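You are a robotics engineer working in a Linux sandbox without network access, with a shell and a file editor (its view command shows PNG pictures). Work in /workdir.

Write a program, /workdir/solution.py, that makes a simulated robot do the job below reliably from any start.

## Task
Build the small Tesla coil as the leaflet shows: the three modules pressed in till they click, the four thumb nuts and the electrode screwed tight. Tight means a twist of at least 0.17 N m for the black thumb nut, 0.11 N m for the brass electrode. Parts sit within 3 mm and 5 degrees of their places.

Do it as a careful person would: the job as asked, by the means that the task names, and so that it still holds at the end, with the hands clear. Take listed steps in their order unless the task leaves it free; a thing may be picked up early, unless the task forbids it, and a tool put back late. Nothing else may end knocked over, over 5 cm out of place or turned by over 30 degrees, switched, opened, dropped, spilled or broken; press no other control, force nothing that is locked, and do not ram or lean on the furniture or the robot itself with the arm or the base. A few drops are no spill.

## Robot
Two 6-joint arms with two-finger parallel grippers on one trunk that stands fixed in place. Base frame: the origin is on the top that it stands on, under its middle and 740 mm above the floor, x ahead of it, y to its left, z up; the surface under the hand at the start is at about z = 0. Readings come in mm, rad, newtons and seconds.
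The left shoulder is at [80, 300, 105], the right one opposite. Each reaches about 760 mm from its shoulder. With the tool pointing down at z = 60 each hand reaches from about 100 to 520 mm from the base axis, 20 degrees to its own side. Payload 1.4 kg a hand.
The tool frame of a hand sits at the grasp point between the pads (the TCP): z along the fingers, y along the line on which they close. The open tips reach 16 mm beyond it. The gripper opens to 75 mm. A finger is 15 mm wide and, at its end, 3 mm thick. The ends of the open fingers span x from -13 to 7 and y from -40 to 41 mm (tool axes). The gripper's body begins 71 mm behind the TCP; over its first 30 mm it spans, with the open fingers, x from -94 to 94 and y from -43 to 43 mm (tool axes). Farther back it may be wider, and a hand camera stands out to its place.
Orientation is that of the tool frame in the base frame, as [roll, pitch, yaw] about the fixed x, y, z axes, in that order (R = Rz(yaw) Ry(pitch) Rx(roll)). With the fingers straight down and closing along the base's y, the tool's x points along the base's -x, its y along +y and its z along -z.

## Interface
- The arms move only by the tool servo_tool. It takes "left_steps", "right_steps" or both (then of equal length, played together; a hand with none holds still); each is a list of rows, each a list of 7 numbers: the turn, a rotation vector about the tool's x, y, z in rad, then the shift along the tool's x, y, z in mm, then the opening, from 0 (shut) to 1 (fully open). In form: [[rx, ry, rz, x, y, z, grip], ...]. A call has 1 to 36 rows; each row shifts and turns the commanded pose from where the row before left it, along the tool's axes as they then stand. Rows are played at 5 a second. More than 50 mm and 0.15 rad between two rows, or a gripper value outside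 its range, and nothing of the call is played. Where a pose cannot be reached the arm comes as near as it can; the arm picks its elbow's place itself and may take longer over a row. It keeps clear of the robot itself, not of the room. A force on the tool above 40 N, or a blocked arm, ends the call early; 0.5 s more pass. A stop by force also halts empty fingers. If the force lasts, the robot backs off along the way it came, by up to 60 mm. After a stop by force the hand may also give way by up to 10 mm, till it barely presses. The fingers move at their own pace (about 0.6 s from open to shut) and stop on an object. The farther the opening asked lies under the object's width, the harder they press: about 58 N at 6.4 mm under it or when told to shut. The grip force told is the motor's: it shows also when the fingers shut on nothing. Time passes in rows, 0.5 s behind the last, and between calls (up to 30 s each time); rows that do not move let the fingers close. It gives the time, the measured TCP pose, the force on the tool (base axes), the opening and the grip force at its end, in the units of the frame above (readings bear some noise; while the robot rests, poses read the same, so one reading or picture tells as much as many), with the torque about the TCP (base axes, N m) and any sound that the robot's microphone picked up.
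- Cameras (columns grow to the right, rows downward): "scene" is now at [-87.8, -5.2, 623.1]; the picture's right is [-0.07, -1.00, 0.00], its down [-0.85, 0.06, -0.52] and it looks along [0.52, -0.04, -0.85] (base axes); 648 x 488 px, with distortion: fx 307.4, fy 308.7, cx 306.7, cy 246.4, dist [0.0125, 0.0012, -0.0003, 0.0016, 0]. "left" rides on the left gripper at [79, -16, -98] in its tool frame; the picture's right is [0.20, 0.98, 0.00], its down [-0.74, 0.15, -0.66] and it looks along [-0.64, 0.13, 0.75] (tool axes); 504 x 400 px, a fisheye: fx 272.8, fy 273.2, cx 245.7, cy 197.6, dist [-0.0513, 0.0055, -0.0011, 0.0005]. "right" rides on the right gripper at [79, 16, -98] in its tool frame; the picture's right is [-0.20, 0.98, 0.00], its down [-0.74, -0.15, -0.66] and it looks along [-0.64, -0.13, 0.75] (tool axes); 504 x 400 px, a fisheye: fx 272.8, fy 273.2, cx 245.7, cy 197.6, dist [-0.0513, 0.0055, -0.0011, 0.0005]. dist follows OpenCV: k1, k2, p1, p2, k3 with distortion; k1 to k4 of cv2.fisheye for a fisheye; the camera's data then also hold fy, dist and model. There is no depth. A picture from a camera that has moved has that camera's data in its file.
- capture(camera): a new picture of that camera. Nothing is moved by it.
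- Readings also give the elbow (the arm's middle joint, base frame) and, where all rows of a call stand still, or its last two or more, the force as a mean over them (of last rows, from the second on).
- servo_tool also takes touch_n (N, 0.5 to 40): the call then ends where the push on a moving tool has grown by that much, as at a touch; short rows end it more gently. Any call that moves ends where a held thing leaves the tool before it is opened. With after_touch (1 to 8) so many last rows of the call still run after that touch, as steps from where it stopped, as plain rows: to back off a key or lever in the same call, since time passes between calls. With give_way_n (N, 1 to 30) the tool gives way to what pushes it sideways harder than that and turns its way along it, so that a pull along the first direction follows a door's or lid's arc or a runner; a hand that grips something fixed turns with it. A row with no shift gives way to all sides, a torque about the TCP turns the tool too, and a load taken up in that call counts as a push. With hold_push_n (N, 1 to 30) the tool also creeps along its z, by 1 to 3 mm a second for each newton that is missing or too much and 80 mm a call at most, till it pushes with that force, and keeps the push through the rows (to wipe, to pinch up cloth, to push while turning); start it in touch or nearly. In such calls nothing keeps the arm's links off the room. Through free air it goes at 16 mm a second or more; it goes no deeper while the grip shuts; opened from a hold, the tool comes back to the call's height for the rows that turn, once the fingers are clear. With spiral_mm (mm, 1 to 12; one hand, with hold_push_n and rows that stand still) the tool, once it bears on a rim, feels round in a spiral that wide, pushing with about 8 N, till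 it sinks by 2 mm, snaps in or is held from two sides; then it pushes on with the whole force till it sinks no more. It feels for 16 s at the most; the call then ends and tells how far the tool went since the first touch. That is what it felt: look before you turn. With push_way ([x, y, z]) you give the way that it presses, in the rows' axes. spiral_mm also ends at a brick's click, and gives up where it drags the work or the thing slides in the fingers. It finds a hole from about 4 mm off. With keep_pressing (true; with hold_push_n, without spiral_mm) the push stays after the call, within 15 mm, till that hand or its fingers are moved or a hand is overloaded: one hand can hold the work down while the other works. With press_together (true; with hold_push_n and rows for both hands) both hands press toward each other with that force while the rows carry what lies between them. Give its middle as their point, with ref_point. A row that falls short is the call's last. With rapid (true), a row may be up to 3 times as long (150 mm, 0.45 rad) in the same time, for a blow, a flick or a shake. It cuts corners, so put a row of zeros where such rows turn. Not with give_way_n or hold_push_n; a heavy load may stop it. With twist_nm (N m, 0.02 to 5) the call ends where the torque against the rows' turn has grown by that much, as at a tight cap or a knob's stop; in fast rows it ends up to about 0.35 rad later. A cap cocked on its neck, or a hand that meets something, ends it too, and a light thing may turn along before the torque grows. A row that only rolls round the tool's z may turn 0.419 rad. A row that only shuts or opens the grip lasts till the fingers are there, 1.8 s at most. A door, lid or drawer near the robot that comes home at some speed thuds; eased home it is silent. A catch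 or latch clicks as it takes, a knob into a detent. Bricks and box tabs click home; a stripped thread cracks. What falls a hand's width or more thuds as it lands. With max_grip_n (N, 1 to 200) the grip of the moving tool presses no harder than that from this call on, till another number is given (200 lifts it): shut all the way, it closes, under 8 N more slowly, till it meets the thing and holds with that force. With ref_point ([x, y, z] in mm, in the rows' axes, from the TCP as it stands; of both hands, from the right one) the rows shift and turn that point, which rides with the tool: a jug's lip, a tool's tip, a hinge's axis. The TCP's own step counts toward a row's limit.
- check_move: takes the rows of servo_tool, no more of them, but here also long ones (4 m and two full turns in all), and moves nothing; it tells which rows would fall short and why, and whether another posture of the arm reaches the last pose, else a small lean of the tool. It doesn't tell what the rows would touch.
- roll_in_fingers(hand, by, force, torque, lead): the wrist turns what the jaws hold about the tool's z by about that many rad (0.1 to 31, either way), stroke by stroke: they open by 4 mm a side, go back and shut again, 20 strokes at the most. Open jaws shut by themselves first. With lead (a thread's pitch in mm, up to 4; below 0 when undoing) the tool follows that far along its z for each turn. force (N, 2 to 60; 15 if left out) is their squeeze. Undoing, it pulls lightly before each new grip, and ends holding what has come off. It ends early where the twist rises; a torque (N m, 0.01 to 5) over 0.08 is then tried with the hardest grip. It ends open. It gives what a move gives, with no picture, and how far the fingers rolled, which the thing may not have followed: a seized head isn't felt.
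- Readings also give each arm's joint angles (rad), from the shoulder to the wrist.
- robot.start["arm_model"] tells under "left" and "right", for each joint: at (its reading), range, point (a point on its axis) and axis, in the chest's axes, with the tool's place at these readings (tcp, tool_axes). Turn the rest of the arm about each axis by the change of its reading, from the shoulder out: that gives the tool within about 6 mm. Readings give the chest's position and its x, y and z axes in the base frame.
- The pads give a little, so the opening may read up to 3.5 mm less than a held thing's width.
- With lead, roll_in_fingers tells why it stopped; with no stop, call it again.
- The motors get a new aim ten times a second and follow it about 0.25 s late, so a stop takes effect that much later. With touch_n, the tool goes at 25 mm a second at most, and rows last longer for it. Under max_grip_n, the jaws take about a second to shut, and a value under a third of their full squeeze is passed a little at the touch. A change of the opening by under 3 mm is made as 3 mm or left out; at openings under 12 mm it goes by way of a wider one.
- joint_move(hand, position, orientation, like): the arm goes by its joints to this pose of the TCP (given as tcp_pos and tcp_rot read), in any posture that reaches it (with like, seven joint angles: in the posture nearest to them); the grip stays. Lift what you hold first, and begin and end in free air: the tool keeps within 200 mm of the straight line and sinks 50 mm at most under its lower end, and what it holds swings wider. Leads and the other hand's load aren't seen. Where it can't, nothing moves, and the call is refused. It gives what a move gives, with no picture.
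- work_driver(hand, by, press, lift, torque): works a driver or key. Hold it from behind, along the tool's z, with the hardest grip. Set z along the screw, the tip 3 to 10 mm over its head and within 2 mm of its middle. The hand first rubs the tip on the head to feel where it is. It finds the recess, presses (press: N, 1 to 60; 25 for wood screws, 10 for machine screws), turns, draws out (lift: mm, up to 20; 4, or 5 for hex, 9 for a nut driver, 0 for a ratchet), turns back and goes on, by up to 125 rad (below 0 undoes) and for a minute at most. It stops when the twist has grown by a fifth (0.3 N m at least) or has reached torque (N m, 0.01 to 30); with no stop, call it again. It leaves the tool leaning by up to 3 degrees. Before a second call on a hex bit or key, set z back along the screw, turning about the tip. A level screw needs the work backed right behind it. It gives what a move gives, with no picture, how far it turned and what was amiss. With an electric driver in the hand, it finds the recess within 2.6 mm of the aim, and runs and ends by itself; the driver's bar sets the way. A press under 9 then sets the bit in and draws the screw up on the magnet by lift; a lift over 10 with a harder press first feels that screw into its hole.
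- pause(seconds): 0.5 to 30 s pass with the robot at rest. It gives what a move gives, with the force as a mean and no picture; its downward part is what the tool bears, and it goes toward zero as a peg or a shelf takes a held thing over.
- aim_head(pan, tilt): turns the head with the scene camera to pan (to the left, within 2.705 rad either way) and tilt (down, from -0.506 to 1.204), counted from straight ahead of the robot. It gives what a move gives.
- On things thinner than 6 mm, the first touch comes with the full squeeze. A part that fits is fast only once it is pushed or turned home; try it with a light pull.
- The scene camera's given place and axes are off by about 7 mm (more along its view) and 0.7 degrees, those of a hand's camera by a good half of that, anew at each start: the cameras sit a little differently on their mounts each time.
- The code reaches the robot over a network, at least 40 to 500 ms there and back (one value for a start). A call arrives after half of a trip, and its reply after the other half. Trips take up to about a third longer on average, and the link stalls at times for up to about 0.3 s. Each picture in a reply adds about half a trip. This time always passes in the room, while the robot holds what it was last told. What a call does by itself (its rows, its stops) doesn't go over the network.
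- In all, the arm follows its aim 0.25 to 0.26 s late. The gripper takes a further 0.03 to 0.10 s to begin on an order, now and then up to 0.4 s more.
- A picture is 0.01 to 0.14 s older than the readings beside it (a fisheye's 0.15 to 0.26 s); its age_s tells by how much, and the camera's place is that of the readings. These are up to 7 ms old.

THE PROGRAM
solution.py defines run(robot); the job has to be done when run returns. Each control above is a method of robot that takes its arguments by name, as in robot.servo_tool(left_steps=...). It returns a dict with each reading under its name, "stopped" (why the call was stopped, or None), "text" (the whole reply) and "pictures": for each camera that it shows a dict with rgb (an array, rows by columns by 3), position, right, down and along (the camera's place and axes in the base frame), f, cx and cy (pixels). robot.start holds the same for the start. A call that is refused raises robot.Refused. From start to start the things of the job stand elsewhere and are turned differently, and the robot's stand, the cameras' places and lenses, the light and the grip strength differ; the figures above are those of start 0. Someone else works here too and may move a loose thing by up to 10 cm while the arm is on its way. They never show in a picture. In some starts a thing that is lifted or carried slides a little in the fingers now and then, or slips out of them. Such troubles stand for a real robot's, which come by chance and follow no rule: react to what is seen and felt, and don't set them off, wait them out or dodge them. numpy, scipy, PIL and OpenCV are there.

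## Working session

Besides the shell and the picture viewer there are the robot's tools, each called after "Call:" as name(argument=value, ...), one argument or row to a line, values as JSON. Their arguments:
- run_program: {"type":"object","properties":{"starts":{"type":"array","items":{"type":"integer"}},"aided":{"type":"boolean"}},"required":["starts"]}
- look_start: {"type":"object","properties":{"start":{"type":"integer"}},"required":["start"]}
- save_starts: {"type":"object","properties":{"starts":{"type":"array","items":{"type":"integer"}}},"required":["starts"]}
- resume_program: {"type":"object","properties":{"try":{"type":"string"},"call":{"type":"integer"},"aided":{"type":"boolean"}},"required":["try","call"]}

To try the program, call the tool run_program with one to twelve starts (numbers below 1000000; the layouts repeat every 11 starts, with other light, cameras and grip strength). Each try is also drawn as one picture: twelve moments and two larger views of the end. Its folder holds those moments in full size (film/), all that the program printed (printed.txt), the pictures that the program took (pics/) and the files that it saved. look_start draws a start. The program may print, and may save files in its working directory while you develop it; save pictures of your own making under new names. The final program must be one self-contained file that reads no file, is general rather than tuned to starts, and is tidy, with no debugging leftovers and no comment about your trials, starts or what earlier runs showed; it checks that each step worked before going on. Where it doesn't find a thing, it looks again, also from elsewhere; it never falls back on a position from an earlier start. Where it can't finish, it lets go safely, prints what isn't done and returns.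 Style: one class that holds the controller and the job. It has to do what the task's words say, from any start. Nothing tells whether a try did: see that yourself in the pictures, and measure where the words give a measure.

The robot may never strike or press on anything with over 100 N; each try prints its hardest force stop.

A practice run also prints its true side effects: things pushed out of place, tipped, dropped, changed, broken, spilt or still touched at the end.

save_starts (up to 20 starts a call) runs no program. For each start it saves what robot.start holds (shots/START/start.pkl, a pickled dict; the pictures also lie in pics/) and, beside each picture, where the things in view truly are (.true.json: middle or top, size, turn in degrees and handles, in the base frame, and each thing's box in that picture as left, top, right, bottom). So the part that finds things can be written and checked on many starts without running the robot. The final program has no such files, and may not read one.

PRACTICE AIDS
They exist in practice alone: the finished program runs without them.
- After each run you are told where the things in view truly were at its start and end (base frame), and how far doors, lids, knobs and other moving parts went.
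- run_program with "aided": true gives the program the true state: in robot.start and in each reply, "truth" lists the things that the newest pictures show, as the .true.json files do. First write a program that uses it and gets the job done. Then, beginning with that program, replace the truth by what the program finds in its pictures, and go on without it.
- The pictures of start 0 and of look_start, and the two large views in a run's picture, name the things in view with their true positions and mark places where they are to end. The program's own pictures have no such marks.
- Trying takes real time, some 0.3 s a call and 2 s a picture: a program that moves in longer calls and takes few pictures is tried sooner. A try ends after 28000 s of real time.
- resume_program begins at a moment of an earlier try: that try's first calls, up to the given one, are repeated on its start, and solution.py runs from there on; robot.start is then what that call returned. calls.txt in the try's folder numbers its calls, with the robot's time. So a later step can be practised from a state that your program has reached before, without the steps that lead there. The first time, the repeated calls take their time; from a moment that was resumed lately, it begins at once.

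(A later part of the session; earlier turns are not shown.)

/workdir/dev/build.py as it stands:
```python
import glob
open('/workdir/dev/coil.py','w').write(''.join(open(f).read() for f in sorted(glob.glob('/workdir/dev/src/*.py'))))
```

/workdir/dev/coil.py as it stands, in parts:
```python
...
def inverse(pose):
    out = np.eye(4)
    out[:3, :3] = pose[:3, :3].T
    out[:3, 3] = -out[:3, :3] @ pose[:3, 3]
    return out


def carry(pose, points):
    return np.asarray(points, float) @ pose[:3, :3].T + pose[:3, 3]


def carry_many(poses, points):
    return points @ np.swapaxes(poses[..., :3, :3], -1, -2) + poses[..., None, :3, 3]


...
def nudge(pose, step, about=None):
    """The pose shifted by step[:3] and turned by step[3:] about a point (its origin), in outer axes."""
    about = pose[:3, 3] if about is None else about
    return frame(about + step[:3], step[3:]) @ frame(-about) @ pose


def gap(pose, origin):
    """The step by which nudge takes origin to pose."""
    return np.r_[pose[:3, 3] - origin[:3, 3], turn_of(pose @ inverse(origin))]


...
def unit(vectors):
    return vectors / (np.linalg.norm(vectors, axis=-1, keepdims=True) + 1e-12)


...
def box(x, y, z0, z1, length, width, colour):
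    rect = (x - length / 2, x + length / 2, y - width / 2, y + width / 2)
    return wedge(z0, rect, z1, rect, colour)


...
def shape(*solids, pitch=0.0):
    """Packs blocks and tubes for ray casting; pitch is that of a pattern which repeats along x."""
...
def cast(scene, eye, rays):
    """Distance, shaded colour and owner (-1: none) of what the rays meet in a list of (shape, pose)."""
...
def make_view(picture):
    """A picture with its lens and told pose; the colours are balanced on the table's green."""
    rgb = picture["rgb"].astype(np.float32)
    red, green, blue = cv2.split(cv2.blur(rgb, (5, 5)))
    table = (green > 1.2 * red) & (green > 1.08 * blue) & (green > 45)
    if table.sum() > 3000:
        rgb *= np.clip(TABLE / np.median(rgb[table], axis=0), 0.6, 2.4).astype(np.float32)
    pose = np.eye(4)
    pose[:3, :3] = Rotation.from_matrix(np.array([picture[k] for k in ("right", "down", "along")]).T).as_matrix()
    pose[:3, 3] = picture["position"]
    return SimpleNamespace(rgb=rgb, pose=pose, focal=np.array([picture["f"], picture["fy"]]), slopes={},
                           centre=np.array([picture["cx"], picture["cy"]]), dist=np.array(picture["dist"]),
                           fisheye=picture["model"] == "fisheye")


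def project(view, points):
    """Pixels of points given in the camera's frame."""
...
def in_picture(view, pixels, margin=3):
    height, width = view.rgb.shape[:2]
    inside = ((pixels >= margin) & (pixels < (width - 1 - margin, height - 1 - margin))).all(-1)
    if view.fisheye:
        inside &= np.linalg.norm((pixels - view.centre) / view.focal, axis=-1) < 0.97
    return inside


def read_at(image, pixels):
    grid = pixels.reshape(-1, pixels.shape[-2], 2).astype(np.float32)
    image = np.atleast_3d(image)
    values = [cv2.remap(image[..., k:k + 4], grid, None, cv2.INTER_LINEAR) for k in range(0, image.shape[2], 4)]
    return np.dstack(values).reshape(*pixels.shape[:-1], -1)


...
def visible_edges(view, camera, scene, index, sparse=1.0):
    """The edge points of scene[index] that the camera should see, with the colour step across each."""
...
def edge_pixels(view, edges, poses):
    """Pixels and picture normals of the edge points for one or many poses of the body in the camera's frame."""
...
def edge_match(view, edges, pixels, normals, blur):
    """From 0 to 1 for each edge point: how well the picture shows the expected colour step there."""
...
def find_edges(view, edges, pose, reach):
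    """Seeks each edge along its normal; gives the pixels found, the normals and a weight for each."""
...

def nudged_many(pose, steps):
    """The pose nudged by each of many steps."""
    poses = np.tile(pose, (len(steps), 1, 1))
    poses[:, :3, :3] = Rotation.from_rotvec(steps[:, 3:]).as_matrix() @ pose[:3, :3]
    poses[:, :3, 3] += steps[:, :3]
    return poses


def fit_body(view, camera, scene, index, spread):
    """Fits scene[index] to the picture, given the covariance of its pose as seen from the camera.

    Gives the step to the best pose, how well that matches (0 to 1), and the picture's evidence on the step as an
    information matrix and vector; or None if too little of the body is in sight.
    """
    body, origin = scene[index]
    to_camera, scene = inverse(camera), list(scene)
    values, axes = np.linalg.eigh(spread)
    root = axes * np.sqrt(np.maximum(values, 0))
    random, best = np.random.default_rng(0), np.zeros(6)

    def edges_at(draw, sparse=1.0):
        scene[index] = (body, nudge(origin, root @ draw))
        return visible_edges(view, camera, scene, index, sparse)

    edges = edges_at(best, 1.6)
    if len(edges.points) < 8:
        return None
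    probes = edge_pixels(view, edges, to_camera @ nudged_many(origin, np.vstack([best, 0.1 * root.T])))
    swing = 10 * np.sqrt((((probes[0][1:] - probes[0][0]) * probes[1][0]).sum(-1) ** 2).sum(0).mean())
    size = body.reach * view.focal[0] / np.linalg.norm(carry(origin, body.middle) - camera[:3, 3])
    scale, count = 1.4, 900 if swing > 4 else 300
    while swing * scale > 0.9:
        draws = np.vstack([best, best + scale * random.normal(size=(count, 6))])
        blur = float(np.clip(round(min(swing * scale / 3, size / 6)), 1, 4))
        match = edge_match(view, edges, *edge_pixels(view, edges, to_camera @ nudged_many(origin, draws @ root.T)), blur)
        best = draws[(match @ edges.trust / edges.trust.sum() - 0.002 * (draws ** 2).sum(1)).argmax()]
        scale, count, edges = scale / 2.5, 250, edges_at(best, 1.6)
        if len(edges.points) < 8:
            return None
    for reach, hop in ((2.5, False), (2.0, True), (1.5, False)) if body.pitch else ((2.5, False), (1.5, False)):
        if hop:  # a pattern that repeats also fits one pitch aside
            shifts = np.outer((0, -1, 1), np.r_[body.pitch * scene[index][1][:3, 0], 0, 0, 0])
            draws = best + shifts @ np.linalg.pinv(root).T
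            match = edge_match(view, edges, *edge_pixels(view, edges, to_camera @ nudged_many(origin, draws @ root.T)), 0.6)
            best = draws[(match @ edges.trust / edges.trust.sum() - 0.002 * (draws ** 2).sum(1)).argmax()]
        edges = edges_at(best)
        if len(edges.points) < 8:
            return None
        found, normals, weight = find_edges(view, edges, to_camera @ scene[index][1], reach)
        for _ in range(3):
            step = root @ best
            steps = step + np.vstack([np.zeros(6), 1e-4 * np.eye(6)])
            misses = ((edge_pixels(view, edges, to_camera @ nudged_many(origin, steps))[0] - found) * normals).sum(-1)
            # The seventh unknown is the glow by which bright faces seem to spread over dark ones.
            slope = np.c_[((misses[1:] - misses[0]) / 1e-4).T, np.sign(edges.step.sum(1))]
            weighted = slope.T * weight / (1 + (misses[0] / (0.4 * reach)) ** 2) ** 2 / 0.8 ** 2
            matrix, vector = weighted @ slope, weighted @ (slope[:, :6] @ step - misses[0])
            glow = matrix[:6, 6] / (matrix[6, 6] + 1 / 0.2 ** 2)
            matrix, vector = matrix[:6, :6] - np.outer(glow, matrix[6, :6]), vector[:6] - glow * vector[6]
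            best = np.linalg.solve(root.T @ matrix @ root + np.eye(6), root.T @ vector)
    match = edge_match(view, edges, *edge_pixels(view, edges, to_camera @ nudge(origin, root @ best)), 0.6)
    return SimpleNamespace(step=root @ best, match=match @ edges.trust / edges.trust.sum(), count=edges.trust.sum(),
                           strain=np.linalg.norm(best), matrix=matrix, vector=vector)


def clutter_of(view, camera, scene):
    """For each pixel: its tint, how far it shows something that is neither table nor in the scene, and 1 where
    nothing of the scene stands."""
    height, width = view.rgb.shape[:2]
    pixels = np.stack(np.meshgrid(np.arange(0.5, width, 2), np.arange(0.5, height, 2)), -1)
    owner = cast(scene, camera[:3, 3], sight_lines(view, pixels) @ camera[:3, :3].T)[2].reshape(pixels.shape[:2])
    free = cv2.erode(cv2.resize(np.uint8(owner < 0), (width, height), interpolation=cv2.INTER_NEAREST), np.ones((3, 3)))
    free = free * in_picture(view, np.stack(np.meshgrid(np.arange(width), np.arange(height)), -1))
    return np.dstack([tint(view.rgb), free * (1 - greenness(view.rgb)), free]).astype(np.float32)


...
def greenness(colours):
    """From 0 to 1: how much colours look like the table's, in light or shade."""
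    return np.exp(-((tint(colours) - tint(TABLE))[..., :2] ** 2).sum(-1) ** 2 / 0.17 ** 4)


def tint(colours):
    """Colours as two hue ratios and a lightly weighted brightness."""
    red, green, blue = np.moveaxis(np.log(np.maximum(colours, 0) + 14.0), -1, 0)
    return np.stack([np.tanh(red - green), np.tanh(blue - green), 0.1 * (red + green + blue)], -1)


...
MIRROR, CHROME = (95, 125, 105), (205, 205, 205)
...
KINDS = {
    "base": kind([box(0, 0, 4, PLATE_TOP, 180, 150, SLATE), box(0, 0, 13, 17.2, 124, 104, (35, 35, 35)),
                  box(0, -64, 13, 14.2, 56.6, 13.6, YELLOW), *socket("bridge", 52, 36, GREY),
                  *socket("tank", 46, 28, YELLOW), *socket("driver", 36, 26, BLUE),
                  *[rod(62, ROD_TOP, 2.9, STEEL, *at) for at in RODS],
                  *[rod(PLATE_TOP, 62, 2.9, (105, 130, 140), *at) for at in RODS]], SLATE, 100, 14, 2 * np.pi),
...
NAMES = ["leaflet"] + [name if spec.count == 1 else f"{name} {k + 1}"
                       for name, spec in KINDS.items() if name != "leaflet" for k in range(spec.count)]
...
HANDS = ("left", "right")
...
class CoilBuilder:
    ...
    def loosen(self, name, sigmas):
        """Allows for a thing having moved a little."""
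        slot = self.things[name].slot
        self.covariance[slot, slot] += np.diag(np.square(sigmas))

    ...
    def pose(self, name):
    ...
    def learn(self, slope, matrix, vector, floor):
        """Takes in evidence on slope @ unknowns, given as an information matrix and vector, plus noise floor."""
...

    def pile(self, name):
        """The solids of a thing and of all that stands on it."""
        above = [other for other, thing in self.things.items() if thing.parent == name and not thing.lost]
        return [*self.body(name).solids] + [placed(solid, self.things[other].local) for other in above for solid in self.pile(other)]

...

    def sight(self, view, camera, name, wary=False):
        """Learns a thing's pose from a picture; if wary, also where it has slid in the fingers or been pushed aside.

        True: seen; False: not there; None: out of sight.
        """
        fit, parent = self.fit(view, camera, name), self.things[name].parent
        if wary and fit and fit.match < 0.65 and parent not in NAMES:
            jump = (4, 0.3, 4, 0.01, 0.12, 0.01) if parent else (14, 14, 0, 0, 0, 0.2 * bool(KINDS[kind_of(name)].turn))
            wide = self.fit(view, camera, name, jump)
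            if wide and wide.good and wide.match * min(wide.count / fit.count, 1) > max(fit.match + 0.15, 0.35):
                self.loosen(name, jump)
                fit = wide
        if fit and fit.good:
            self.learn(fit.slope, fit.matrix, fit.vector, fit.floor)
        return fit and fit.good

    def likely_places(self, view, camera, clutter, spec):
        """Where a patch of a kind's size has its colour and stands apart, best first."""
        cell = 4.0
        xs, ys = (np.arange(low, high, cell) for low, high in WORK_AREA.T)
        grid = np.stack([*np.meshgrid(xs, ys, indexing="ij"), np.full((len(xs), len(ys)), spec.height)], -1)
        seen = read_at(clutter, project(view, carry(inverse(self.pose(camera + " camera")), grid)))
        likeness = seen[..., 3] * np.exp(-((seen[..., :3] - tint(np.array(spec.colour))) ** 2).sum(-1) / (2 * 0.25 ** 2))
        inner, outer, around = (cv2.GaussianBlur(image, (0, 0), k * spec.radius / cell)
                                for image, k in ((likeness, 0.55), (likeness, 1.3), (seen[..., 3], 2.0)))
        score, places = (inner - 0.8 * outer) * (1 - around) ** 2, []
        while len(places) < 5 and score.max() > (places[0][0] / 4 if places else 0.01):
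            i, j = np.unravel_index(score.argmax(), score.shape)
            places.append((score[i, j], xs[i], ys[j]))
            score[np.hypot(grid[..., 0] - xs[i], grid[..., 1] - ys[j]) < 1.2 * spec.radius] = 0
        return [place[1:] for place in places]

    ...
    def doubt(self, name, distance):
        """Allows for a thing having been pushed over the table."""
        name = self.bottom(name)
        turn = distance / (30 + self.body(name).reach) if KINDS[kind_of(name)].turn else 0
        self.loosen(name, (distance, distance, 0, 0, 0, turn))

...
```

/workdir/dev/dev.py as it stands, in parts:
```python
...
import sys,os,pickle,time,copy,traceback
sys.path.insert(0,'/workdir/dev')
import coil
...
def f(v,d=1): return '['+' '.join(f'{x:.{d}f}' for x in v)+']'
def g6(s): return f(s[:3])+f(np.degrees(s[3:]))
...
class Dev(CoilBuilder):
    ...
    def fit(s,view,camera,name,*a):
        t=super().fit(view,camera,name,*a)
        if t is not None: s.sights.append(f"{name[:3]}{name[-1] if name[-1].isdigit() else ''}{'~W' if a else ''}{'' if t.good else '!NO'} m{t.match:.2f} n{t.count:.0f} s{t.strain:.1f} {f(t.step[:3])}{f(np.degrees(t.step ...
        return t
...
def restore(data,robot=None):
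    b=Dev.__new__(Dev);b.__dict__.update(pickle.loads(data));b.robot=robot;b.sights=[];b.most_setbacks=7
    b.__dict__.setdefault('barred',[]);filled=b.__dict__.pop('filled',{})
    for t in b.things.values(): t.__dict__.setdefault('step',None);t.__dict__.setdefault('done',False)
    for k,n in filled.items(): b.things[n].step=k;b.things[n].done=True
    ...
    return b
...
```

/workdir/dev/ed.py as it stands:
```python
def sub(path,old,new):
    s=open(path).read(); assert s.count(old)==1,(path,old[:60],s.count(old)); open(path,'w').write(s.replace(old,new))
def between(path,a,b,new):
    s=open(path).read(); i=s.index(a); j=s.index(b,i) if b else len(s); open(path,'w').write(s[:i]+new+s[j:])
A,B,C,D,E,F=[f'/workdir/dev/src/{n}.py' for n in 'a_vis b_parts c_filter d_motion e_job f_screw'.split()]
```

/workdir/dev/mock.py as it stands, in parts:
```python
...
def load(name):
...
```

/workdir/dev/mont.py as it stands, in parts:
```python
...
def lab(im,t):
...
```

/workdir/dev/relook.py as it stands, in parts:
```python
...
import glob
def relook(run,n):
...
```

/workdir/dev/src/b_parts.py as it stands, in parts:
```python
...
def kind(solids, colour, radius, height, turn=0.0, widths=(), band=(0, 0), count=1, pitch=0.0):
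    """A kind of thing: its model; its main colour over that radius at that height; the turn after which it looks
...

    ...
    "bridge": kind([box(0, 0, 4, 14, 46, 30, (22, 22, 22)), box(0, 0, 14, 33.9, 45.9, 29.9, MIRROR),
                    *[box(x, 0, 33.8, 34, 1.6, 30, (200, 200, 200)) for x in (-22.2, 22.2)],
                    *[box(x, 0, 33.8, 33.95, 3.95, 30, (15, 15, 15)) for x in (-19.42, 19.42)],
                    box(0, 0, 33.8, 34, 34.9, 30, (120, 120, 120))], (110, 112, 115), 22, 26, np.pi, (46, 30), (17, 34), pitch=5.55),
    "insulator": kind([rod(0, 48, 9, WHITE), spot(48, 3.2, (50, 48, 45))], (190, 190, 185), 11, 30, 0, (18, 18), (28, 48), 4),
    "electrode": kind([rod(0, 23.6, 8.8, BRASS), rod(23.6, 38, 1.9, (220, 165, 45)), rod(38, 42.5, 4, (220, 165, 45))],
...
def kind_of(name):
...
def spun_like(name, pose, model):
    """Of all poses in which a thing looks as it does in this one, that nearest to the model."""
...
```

View /workdir/v/a.png

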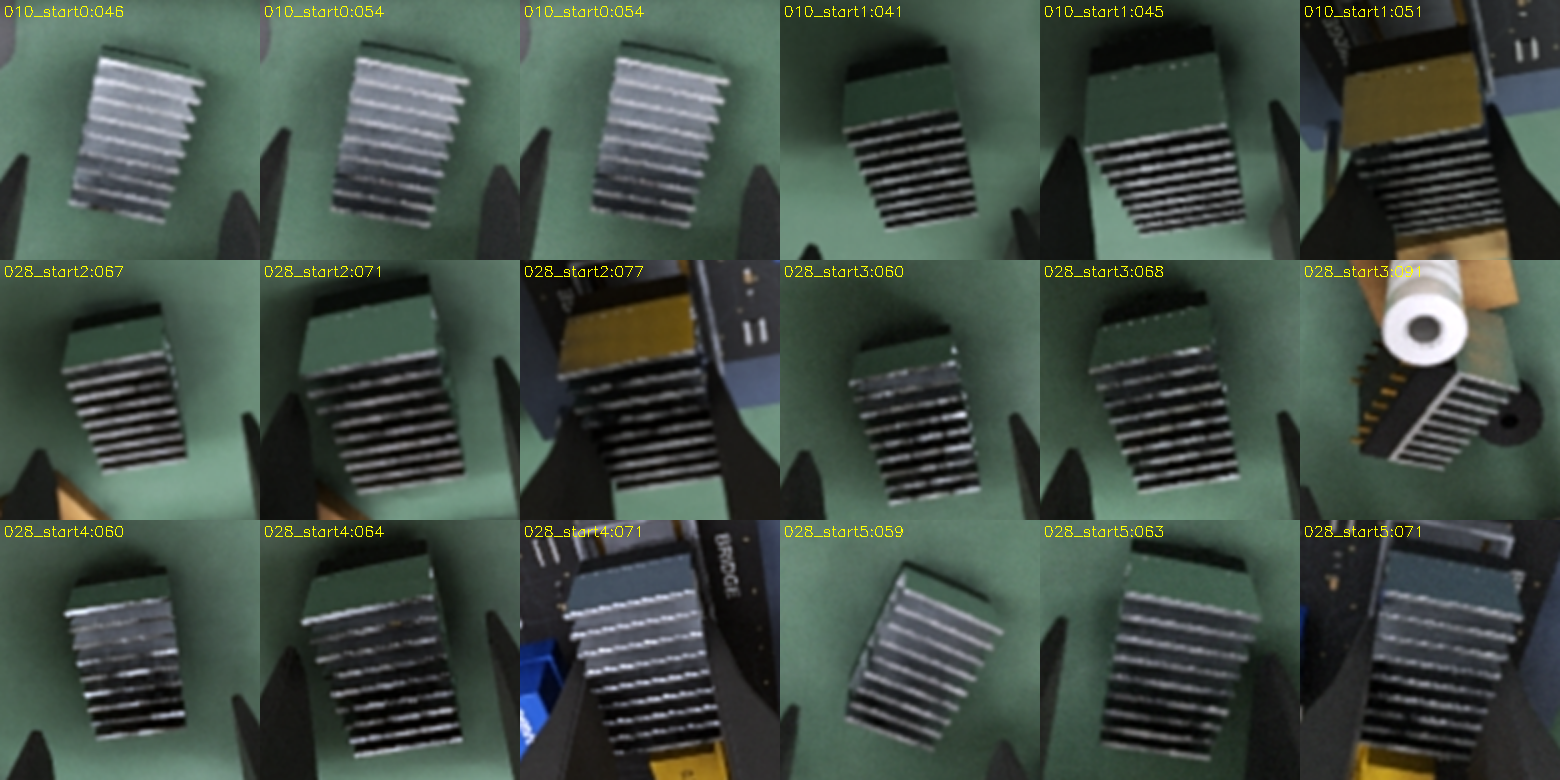

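```bash
cd /workdir; cp -r dev/src dev/src_old2; cat > /tmp/e1.py <<'E'
import sys; sys.path.insert(0,'/workdir/dev')
from ed import *
sub(A,'''    return SimpleNamespace(rgb=rgb, pose=pose, focal''','''    hues = np.dstack([tint(rgb), 1 - greenness(rgb)]).astype(np.float32)
    return SimpleNamespace(rgb=rgb, hues=hues, pose=pose, focal''')
sub(A,'''def nudged_many(pose, steps):''','''def visible_faces(view, camera, scene, index):
    """Points on scene[index] that the camera should see and can tell from the table, with their tints."""
    (body, pose), eye = scene[index], camera[:3, 3]
    rays = unit(carry(pose, np.random.default_rng(0).uniform(body.low, body.high, (160, 3))) - eye)
    far, colours, owner = cast(scene, eye, rays)
    keep = (owner == index) & (greenness(colours) < 0.5) & in_picture(view, project(view, rays @ camera[:3, :3]))
    return SimpleNamespace(points=carry(inverse(pose), eye + rays[keep] * far[keep, None]), tints=tint(colours[keep]))


def likeness(seen, tints, tolerance=0.35):
    """From 0 to 1: how far pixels, given as a tint and a weight, have these tints."""
    return seen[..., 3] * np.exp(-((seen[..., :3] - tints) ** 2).sum(-1) / (2 * tolerance ** 2))


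def nudged_many(pose, steps):''')
between(A,'def fit_body(','def clutter_of(','''def fit_body(view, camera, scene, index, spread):
    """Fits scene[index] to the picture, given the covariance of its pose as seen from the camera.

    Gives the step to the best pose, how well its edges match there and how well its colours fill it (0 to 1), and
    the picture's evidence on the step as an information matrix and vector; or None if too little of it is in sight.
    """
    body, origin = scene[index]
    to_camera, scene = inverse(camera), list(scene)
    values, axes = np.linalg.eigh(spread)
    root = axes * np.sqrt(np.maximum(values, 0))
    random, best = np.random.default_rng(0), np.zeros(6)

    def edges_at(draw, sparse=1.0):
        scene[index] = (body, nudge(origin, root @ draw))
        return visible_edges(view, camera, scene, index, sparse)

    def rate(draws, blur):
        poses, faces = to_camera @ nudged_many(origin, draws @ root.T), visible_faces(view, camera, scene, index)
        match = edge_match(view, edges, *edge_pixels(view, edges, poses), blur) @ edges.trust / edges.trust.sum()
        if len(faces.points) < 8:
            return match, match
        return match, likeness(read_at(view.hues, project(view, carry_many(poses, faces.points))), faces.tints).mean(1)

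    def pick(draws, blur):
        return draws[(sum(rate(draws, blur)) - 0.002 * (draws ** 2).sum(1)).argmax()]

    edges = edges_at(best, 1.6)
    if len(edges.points) < 8:
        return None
    probes = edge_pixels(view, edges, to_camera @ nudged_many(origin, np.vstack([best, 0.1 * root.T])))
    swing = 10 * np.sqrt((((probes[0][1:] - probes[0][0]) * probes[1][0]).sum(-1) ** 2).sum(0).mean())
    size = body.reach * view.focal[0] / np.linalg.norm(carry(origin, body.middle) - camera[:3, 3])
    scale, count = 1.4, 900 if swing > 4 else 300
    while swing * scale > 0.9:
        blur = float(np.clip(round(min(swing * scale / 3, size / 6)), 1, 4))
        best = pick(np.vstack([best, best + scale * random.normal(size=(count, 6))]), blur)
        scale, count, edges = scale / 2.5, 250, edges_at(best, 1.6)
        if len(edges.points) < 8:
            return None
    for reach, hop in ((2.5, False), (2.0, True), (1.5, False)) if body.pitch else ((2.5, False), (1.5, False)):
        if hop:  # a pattern that repeats also fits some pitches aside
            shifts = np.outer(np.arange(-2, 3), np.r_[body.pitch * scene[index][1][:3, 0], 0, 0, 0])
            best = pick(best + shifts @ np.linalg.pinv(root).T, 0.6)
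        edges = edges_at(best)
        if len(edges.points) < 8:
            return None
        found, normals, weight = find_edges(view, edges, to_camera @ scene[index][1], reach)
        for _ in range(3):
            step = root @ best
            steps = step + np.vstack([np.zeros(6), 1e-4 * np.eye(6)])
            misses = ((edge_pixels(view, edges, to_camera @ nudged_many(origin, steps))[0] - found) * normals).sum(-1)
            # The seventh unknown is the glow by which bright faces seem to spread over dark ones.
            slope = np.c_[((misses[1:] - misses[0]) / 1e-4).T, np.sign(edges.step.sum(1))]
            weighted = slope.T * weight / (1 + (misses[0] / (0.4 * reach)) ** 2) ** 2 / 0.8 ** 2
            matrix, vector = weighted @ slope, weighted @ (slope[:, :6] @ step - misses[0])
            glow = matrix[:6, 6] / (matrix[6, 6] + 1 / 0.2 ** 2)
            matrix, vector = matrix[:6, :6] - np.outer(glow, matrix[6, :6]), vector[:6] - glow * vector[6]
            best = np.linalg.solve(root.T @ matrix @ root + np.eye(6), root.T @ vector)
    (match,), (fill,) = rate(best[None], 0.6)
    return SimpleNamespace(step=root @ best, match=match, fill=fill, count=edges.trust.sum(), strain=np.linalg.norm(best),
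                           matrix=matrix, vector=vector)


''')
between(B,'''                    *[box(x, 0, 33.8, 34, 1.6, 30, (200''','''    "insulator": kind(''','''                    box(0, 0, 33.8, 33.95, 46, 30, (60, 60, 62)),
                    *[box(5.55 * k, 0, 33.8, 34, 1.6, 30, (200, 200, 200)) for k in range(-4, 5)]],
                   (110, 112, 115), 22, 26, np.pi, (46, 30), (17, 34), pitch=5.55),
''')
between(C,'''    def sight(self''','''    def likely_places''','''    def sight(self, view, camera, name, wary=False):
        """Learns a thing's pose from a picture; if wary, also where it has slid in the fingers or been pushed aside.

        True: seen; False: not there; None: the picture does not tell.
        """
        fit, parent = self.fit(view, camera, name), self.things[name].parent
        if wary and fit and not (fit.good and fit.match > 0.6) and parent not in NAMES:
            jump = (4, 0.3, 4, 0.01, 0.12, 0.01) if parent else (14, 14, 0, 0, 0, 0.2 * self.has_heading(name))
            wide = self.fit(view, camera, name, jump)
            gain = wide and wide.match * min(wide.count / fit.count, 1) - fit.match + 2 * (wide.fill - fit.fill)
            if wide and wide.good and wide.match > 0.35 and gain > (0.2 if fit.strain < 6 else -0.05):
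                self.loosen(name, jump)
                fit = wide
        if fit and fit.good:
            self.learn(fit.slope, fit.matrix, fit.vector, fit.floor)
        return fit and (fit.good or (None if fit.fill > 0.5 else False))

''')
sub(C,'''    def pile(self, name):''','''    def has_heading(self, name):
        """Whether it shows how a thing is turned about the vertical."""
        return bool(KINDS[kind_of(name)].turn or self.pose(name)[2, 2] < 0.95)

    def pile(self, name):''')
sub(E,"if KINDS[kind_of(name)].turn else 0\n        self.loosen","if self.has_heading(name) else 0\n        self.loosen")
E
python3 /tmp/e1.py; sed -i 's/m{t.match:.2f} n{t.count/m{t.match:.2f} f{t.fill:.2f} n{t.count/' dev/dev.py; python3 dev/build.py; cat > dev/tre.py <<'E'
"""tre.py NAME RUN... : redo all looks at NAME offline"""
from relook import *
for run in sys.argv[2:]:
    for p in sorted(glob.glob(f'runs/{run}/looks/*.pkl')):
        D=pickle.load(open(p,'rb'))
        if not any(n.startswith(sys.argv[1]) for n in D['names']): continue
        n=int(p[-8:-4]);name=[n for n in D['names'] if n.startswith(sys.argv[1])][0]
        try: b,D=relook(run,n)
        except Exception as e: print(run,n,'ERR',e);continue
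        a=restore(D['after']);d=gap(spun_like(name,b.pose(name),a.pose(name)),a.pose(name))
        print(run[4:],n,'H' if b.things[name].parent in HANDS else '-',' | '.join(s[:62] for s in b.sights if s.startswith(name[:3]) and (name[-1]==s[3] or not name[-1].isdigit())),'D',g6(d))
E
python3 dev/tre.py bridge 028_start2 028_start3 028_start4 028_start5 010_start1
```

```text
start2 67 - bri m0.59 f0.78 n372 s4.6 [8.7 10.2 1.4][0.2 -0.1 -0.3] | bri~W m0.58 f0.79 n375 s2.2 [8.8 10.3 1.2][0.2 -0.0 -0.2] D [0.0 -0.0 0.0][0.0 0.0 0.1]
start2 69 - bri m0.60 f0.75 n370 s2.0 [1.7 -0.4 0.5][0.1 0.0 -0.2] | bri~W m0.60 f0.75 n370 s1.1 [1.8 -0.4 0.5][0.1 0.0 -0.2] D [0.1 -0.0 0.0][0.0 0.0 0.0]
start2 71 - bri m0.55 f0.72 n467 s2.5 [-0.2 0.2 1.0][0.1 0.0 0.2] | bri~W m0.55 f0.72 n467 s2.3 [-0.2 0.3 1.0][0.2 0.0 0.2] D [0.0 0.0 0.0][0.0 -0.0 0.0]
start2 75 H bri m0.55 f0.70 n374 s0.7 [-0.1 -0.3 0.7][0.4 -0.1 -0.0] | bri~W m0.40 f0.78 n161 s5.1 [1.7 6.4 2.0][-32.7 8.1 -0.0] D [0.0 0.1 -0.1][-0.1 0.0 -0.0]
start2 77 H bri m0.53 f0.68 n399 s0.2 [0.0 0.1 -0.0][-0.1 0.0 0.0] | bri~W m0.34 f0.70 n176 s4.4 [1.3 5.4 -0.3][-28.0 6.9 0.1] D [0.1 0.1 -0.1][-0.0 0.0 -0.0]
start2 79 H bri m0.53 f0.67 n401 s0.4 [0.0 -0.0 0.0][-0.1 0.1 0.1] | bri~W!NO m0.44 f0.85 n129 s6.3 [3.3 13.3 -6.2][-33.9 8.5 0.1] D [0.1 0.1 -0.1][-0.0 0.0 -0.0]
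start2 84 - bri m0.57 f0.79 n343 s2.9 [-1.3 0.8 1.7][0.1 -0.1 0.0] D [-1.0 0.3 -0.2][-0.0 -0.1 -0.1]
start3 60 - bri m0.38 f0.71 n396 s2.5 [-3.5 8.9 1.5][0.1 0.0 1.2] | bri~W m0.38 f0.71 n396 s2.3 [-3.6 8.9 1.4][0.1 0.0 1.2] D [-4.3 7.3 0.0][0.0 0.0 0.9]
start3 66 - bri m0.41 f0.80 n388 s3.0 [5.6 -1.9 1.9][0.1 0.0 1.2] | bri~W m0.41 f0.80 n389 s3.0 [5.6 -1.9 2.0][0.1 0.0 1.2] D [0.7 -0.3 0.0][0.0 -0.0 0.0]
start3 68 - bri m0.44 f0.67 n389 s3.6 [0.8 0.1 2.0][0.2 0.1 -0.2] | bri~W m0.42 f0.67 n390 s2.7 [0.8 0.4 1.6][0.1 0.1 -0.3] D [0.7 -0.6 0.1][0.0 0.0 -0.0]
start3 70 - bri!NO m0.46 f0.64 n515 s6.0 [-0.0 -1.3 3.1][0.5 0.3 0.0] | bri~W m0.46 f0.63 n508 s5.7 [-0.0 -1.3 3.0][0.5 0.3 0.0] D [1.3 -1.4 0.1][0.0 0.0 0.3]
start3 91 - bri!NO m0.10 f0.71 n375 s1.3 [2.4 4.6 -0.1][-0.0 0.0 7.8] | bri~W!NO m0.10 f0.80 n199 s5.9 [98.5 28.0 0.3][0.0 -0.0 -4.5] D [0.0 0.0 0.0][0.0 0.0 0.0]
start3 97 - bri!NO m0.08 f0.73 n365 s1.9 [3.6 1.9 -0.0][-0.0 0.0 11.9] | bri~W!NO m0.11 f0.71 n361 s1.5 [3.6 4.0 0.2][0.0 0.0 18.9] D [0.0 0.0 0.0][0.0 0.0 0.0]
start3 103 - bri!NO m0.09 f0.70 n382 s1.5 [0.7 5.3 -0.3][-0.0 0.0 8.3] | bri~W!NO m0.09 f0.56 n130 s6.1 [95.6 42.4 0.3][0.0 0.0 -13.0] D [0.0 0.0 0.0][0.0 0.0 0.0]
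start4 60 - bri m0.45 f0.83 n437 s2.9 [6.0 -2.7 1.6][0.2 0.1 -3.3] | bri~W m0.45 f0.83 n437 s2.9 [6.0 -2.7 1.6][0.2 0.1 -3.3] D [0.4 0.1 0.0][0.0 0.0 0.3]
start4 62 - bri m0.49 f0.79 n395 s2.8 [1.1 -0.1 1.1][0.2 0.1 0.0] | bri~W m0.49 f0.79 n395 s2.7 [1.2 -0.1 1.1][0.2 0.1 0.0] D [0.2 0.0 0.0][0.0 0.0 0.1]
start4 64 - bri m0.58 f0.73 n492 s3.8 [-0.1 -0.7 1.5][0.3 0.2 0.4] | bri~W m0.58 f0.73 n490 s3.8 [-0.1 -0.8 1.6][0.3 0.2 0.5] D [0.3 -0.0 0.0][0.0 0.0 0.1]
start4 69 H bri m0.68 f0.89 n458 s2.4 [0.0 -1.0 0.4][-2.7 -0.4 0.3] D [-0.1 -0.1 -0.3][0.0 0.0 0.1]
start4 71 H bri m0.73 f0.89 n442 s0.6 [-0.0 -0.1 -0.3][-0.1 0.0 0.1] D [-0.0 -0.1 -0.1][-0.0 0.0 -0.0]
start4 73 H bri m0.70 f0.88 n461 s0.6 [0.0 -0.1 -0.2][-0.1 -0.0 0.0] D [-0.0 -0.0 -0.1][-0.0 0.0 -0.0]
start4 78 - bri m0.68 f0.92 n319 s2.0 [-0.5 0.6 0.2][-0.3 -0.1 -0.2] D [0.0 -0.0 -0.1][-0.0 -0.0 -0.1]
start5 59 - bri m0.56 f0.90 n388 s4.7 [6.5 5.2 1.3][-0.3 0.1 -11.7] | bri~W m0.56 f0.90 n387 s2.7 [6.5 5.2 1.4][-0.3 0.1 -11.9] D [2.6 -1.0 0.0][-0.0 0.0 -0.3]
start5 61 - bri m0.56 f0.81 n410 s3.3 [2.1 -1.1 1.0][-0.3 0.1 -0.7] | bri~W m0.56 f0.81 n410 s2.5 [2.2 -1.2 1.0][-0.3 0.1 -0.7] D [0.1 0.0 0.0][-0.0 0.0 -0.3]
start5 63 - bri m0.62 f0.73 n563 s2.8 [0.7 0.1 0.6][-0.4 0.2 -0.1] D [0.1 0.0 0.0][-0.0 0.0 -0.0]
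start5 68 H bri m0.66 f0.81 n512 s1.2 [0.0 -0.4 0.6][-1.1 -0.2 -0.2] D [0.1 -0.1 -0.2][0.0 -0.0 -0.1]
start5 71 H bri m0.70 f0.82 n514 s0.5 [0.0 0.0 -0.0][0.0 -0.1 -0.1] D [0.1 -0.0 -0.1][0.0 -0.0 -0.0]
start5 73 H bri m0.71 f0.82 n513 s0.4 [0.0 -0.0 -0.1][-0.0 -0.0 -0.0] D [0.1 -0.0 -0.1][0.0 -0.1 -0.0]
start5 81 - bri m0.64 f0.91 n386 s2.1 [-0.2 0.8 1.0][-0.3 -0.2 0.2] D [-0.0 0.0 0.3][-0.1 -0.0 0.0]
start1 41 - bri m0.58 f0.70 n408 s4.8 [-1.7 4.0 2.9][0.6 -0.0 0.0] | bri~W m0.56 f0.70 n408 s3.8 [-1.8 4.4 2.5][0.6 0.0 0.1] D [-0.8 -1.1 0.0][0.0 -0.0 0.1]
start1 43 - bri!NO m0.55 f0.69 n418 s9.1 [-1.8 1.6 3.0][0.1 0.0 -0.1] | bri~W m0.52 f0.70 n418 s3.7 [-2.2 3.6 1.6][0.4 0.1 -0.2] D [-1.1 2.6 0.0][0.0 0.0 -0.3]
start1 45 - bri!NO m0.66 f0.79 n366 s8.9 [-0.6 1.4 3.4][0.1 0.1 -0.1] | bri~W m0.62 f0.78 n367 s5.1 [-1.0 3.4 2.2][0.3 0.2 -0.1] D [0.3 0.1 -0.0][-0.0 -0.0 0.0]
start1 49 H bri!NO m0.54 f0.72 n336 s6.2 [0.0 1.6 2.6][0.1 -0.0 -0.1] | bri~W m0.55 f0.74 n336 s0.9 [0.2 2.3 2.4][0.7 -0.1 -0.1] D [0.1 2.1 1.7][0.0 -0.0 -0.1]
start1 51 H bri m0.44 f0.65 n344 s1.4 [-0.1 0.0 -0.2][0.5 -0.0 0.0] | bri~W m0.39 f0.69 n234 s2.8 [-0.5 2.3 -6.8][-12.5 0.3 0.1] D [0.4 0.0 -0.3][0.1 0.0 0.1]
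start1 53 H bri m0.46 f0.65 n342 s1.7 [0.3 0.1 -0.3][0.3 0.2 0.2] | bri~W m0.57 f0.75 n334 s0.9 [0.3 2.0 1.6][-0.3 0.2 0.2] D [0.5 2.0 1.6][-0.5 0.3 0.1]
start1 57 - bri m0.35 f0.75 n402 s3.6 [-0.1 -1.0 -3.6][-0.3 0.1 -0.2] D [-0.2 0.0 -0.3][-0.0 -0.0 -0.1]
```

```bash
cd /workdir; python3 - <<'E'
import json,glob
t=json.load(open(sorted(glob.glob('shots/*/pics/*scene*.true.json')+glob.glob('shots/*/*scene*.true.json'))[0]))
for x in (t if isinstance(t,list) else t['things']): print({k:v for k,v in x.items() if k!='box'})
E
cat > dev/tbr2.py <<'E'
from relook import *
import coil
L=[('028_start2',n) for n in(67,69,71)]+[('028_start3',n) for n in(60,66,68,70)]+[('028_start4',n) for n in(60,62,64)]+[('028_start5',n) for n in(59,61,63)]+[('010_start1',41)]
for top,pitch,w in [(34,5.55,30),(35,5.55,30),(34,5.625,30),(34,5.7,30),(35,5.625,30),(36,5.55,30),(34,5.625,31)]:
    ln=8*pitch+1.6
    KINDS['bridge'].body=shape(box(0,0,4,14,46,30,(22,22,22)),box(0,0,14,top-.1,ln-.1,w-.1,MIRROR),box(0,0,top-.2,top-.05,ln,w,(60,60,62)),*[box(pitch*k,0,top-.2,top,1.6,w,(200,200,200)) for k in range(-4,5)],pitch=pitch)
    R=[]
    for run,n in L:
        D=pickle.load(open(f'runs/{run}/looks/{n:04d}.pkl','rb'));b=restore(D['after']);v=make_view(D['pic'])
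        t=b.fit(v,D['cam'],'bridge',(5,5,2,0,0,.03));R.append((t.match,t.step[2],t.fill))
    R=np.array(R);print(top,pitch,w,f(R.mean(0),3),f(R[:,1]))
E
python3 dev/tbr2.py
```

```text
{'name': 'coil base', 'centre': [231.0, 28.0, 41.0], 'size': [180.0, 150.0, 81.0], 'yaw': -75.0, 'tilt': 0, 'foot_top_z': [0.0, 81.0]}
{'name': 'white insulator', 'centre': [261.0, 266.0, 34.0], 'size': [18.0, 18.0, 48.0], 'yaw': -89.0, 'tilt': 0, 'foot_top_z': [10.0, 58.0]}
{'name': 'white insulator', 'centre': [311.0, 266.0, 34.0], 'size': [18.0, 18.0, 48.0], 'yaw': -89.0, 'tilt': 0, 'foot_top_z': [10.0, 58.0]}
{'name': 'white insulator', 'centre': [361.0, 267.0, 34.0], 'size': [18.0, 18.0, 48.0], 'yaw': -89.0, 'tilt': 0, 'foot_top_z': [10.0, 58.0]}
{'name': 'white insulator', 'centre': [411.0, 267.0, 34.0], 'size': [18.0, 18.0, 48.0], 'yaw': -89.0, 'tilt': 0, 'foot_top_z': [10.0, 58.0]}
{'name': 'brown deck plate', 'centre': [246.0, -190.0, 16.0], 'size': [180.0, 150.0, 31.0], 'yaw': -87.0, 'tilt': 0, 'foot_top_z': [0.0, 31.0]}
{'name': 'red primary coil', 'centre': [283.0, -387.0, 17.0], 'size': [57.0, 57.0, 34.0], 'yaw': -95.0, 'tilt': 0, 'foot_top_z': [0.0, 34.0]}
{'name': 'slim secondary coil', 'centre': [378.0, -109.0, 72.0], 'size': [38.0, 38.0, 144.0], 'yaw': -95.0, 'tilt': 0, 'foot_top_z': [0.0, 144.0]}
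{'name': 'brass collar', 'centre': [198.0, -369.0, 6.0], 'size': [22.0, 22.0, 12.0], 'yaw': -61.0, 'tilt': 0, 'foot_top_z': [0.0, 12.0]}
{'name': 'small toroid', 'centre': [401.0, -234.0, 14.0], 'size': [104.0, 104.0, 28.0], 'yaw': -86.0, 'tilt': 0, 'foot_top_z': [0.0, 28.0]}
{'name': 'finned bridge module', 'centre': [134.0, 184.0, 17.0], 'size': [46.0, 30.0, 34.0], 'yaw': -102.0, 'tilt': 0, 'foot_top_z': [0.0, 34.0]}
{'name': 'yellow tank capacitor', 'centre': [258.0, 181.0, 17.0], 'size': [40.0, 22.0, 34.0], 'yaw': -120.0, 'tilt': 0, 'foot_top_z': [0.0, 34.0]}
{'name': 'blue driver module', 'centre': [400.0, 182.0, 13.0], 'size': [30.0, 20.0, 26.0], 'yaw': -101.0, 'tilt': 0, 'foot_top_z': [0.0, 26.0]}
{'name': 'black thumb nut', 'centre': [410.0, 369.0, 7.0], 'size': [25.0, 25.0, 13.0], 'yaw': -144.0, 'tilt': 0, 'foot_top_z': [0.0, 13.0]}
{'name': 'black thumb nut', 'centre': [190.0, 240.0, 7.0], 'size': [25.0, 25.0, 13.0], 'yaw': 148.0, 'tilt': 0, 'foot_top_z': [0.0, 13.0]}
{'name': 'black thumb nut', 'centre': [289.0, 337.0, 7.0], 'size': [25.0, 25.0, 13.0], 'yaw': -163.0, 'tilt': 0, 'foot_top_z': [0.0, 13.0]}
34 5.55 30 [0.559 2.440 0.759] [1.2 0.8 0.9 3.8 4.4 4.6 6.4 2.3 1.9 1.7 0.9 1.0 0.5 3.7]
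35 5.55 30 [0.544 1.184 0.758] [-1.0 -1.5 -1.3 1.7 5.2 4.3 6.0 1.4 0.5 0.8 -0.4 -0.2 -0.0 1.2]
34 5.625 30 [0.559 1.762 0.759] [0.5 0.1 0.4 3.4 4.3 4.5 5.9 1.3 0.8 0.8 -0.0 0.1 -0.3 3.0]
34 5.7 30 [0.558 0.761 0.760] [0.0 -0.6 -0.0 1.8 3.1 3.4 4.8 -0.4 -0.5 -0.3 -1.1 -0.8 -1.2 2.4]
35 5.625 30 [0.550 0.666 0.764] [-1.7 -1.9 -1.8 3.5 3.8 4.1 5.0 0.5 -0.4 -0.1 -1.1 -0.9 -1.0 1.4]
36 5.55 30 [0.528 0.935 0.759] [-3.1 -3.7 -0.8 4.1 4.4 4.7 5.1 1.1 0.4 0.2 -0.5 -0.2 -0.8 2.3]
34 5.625 31 [0.580 1.640 0.749] [0.4 -0.0 0.3 3.0 4.2 4.9 6.1 0.9 0.7 0.6 -0.4 -0.0 -0.6 2.9]
```

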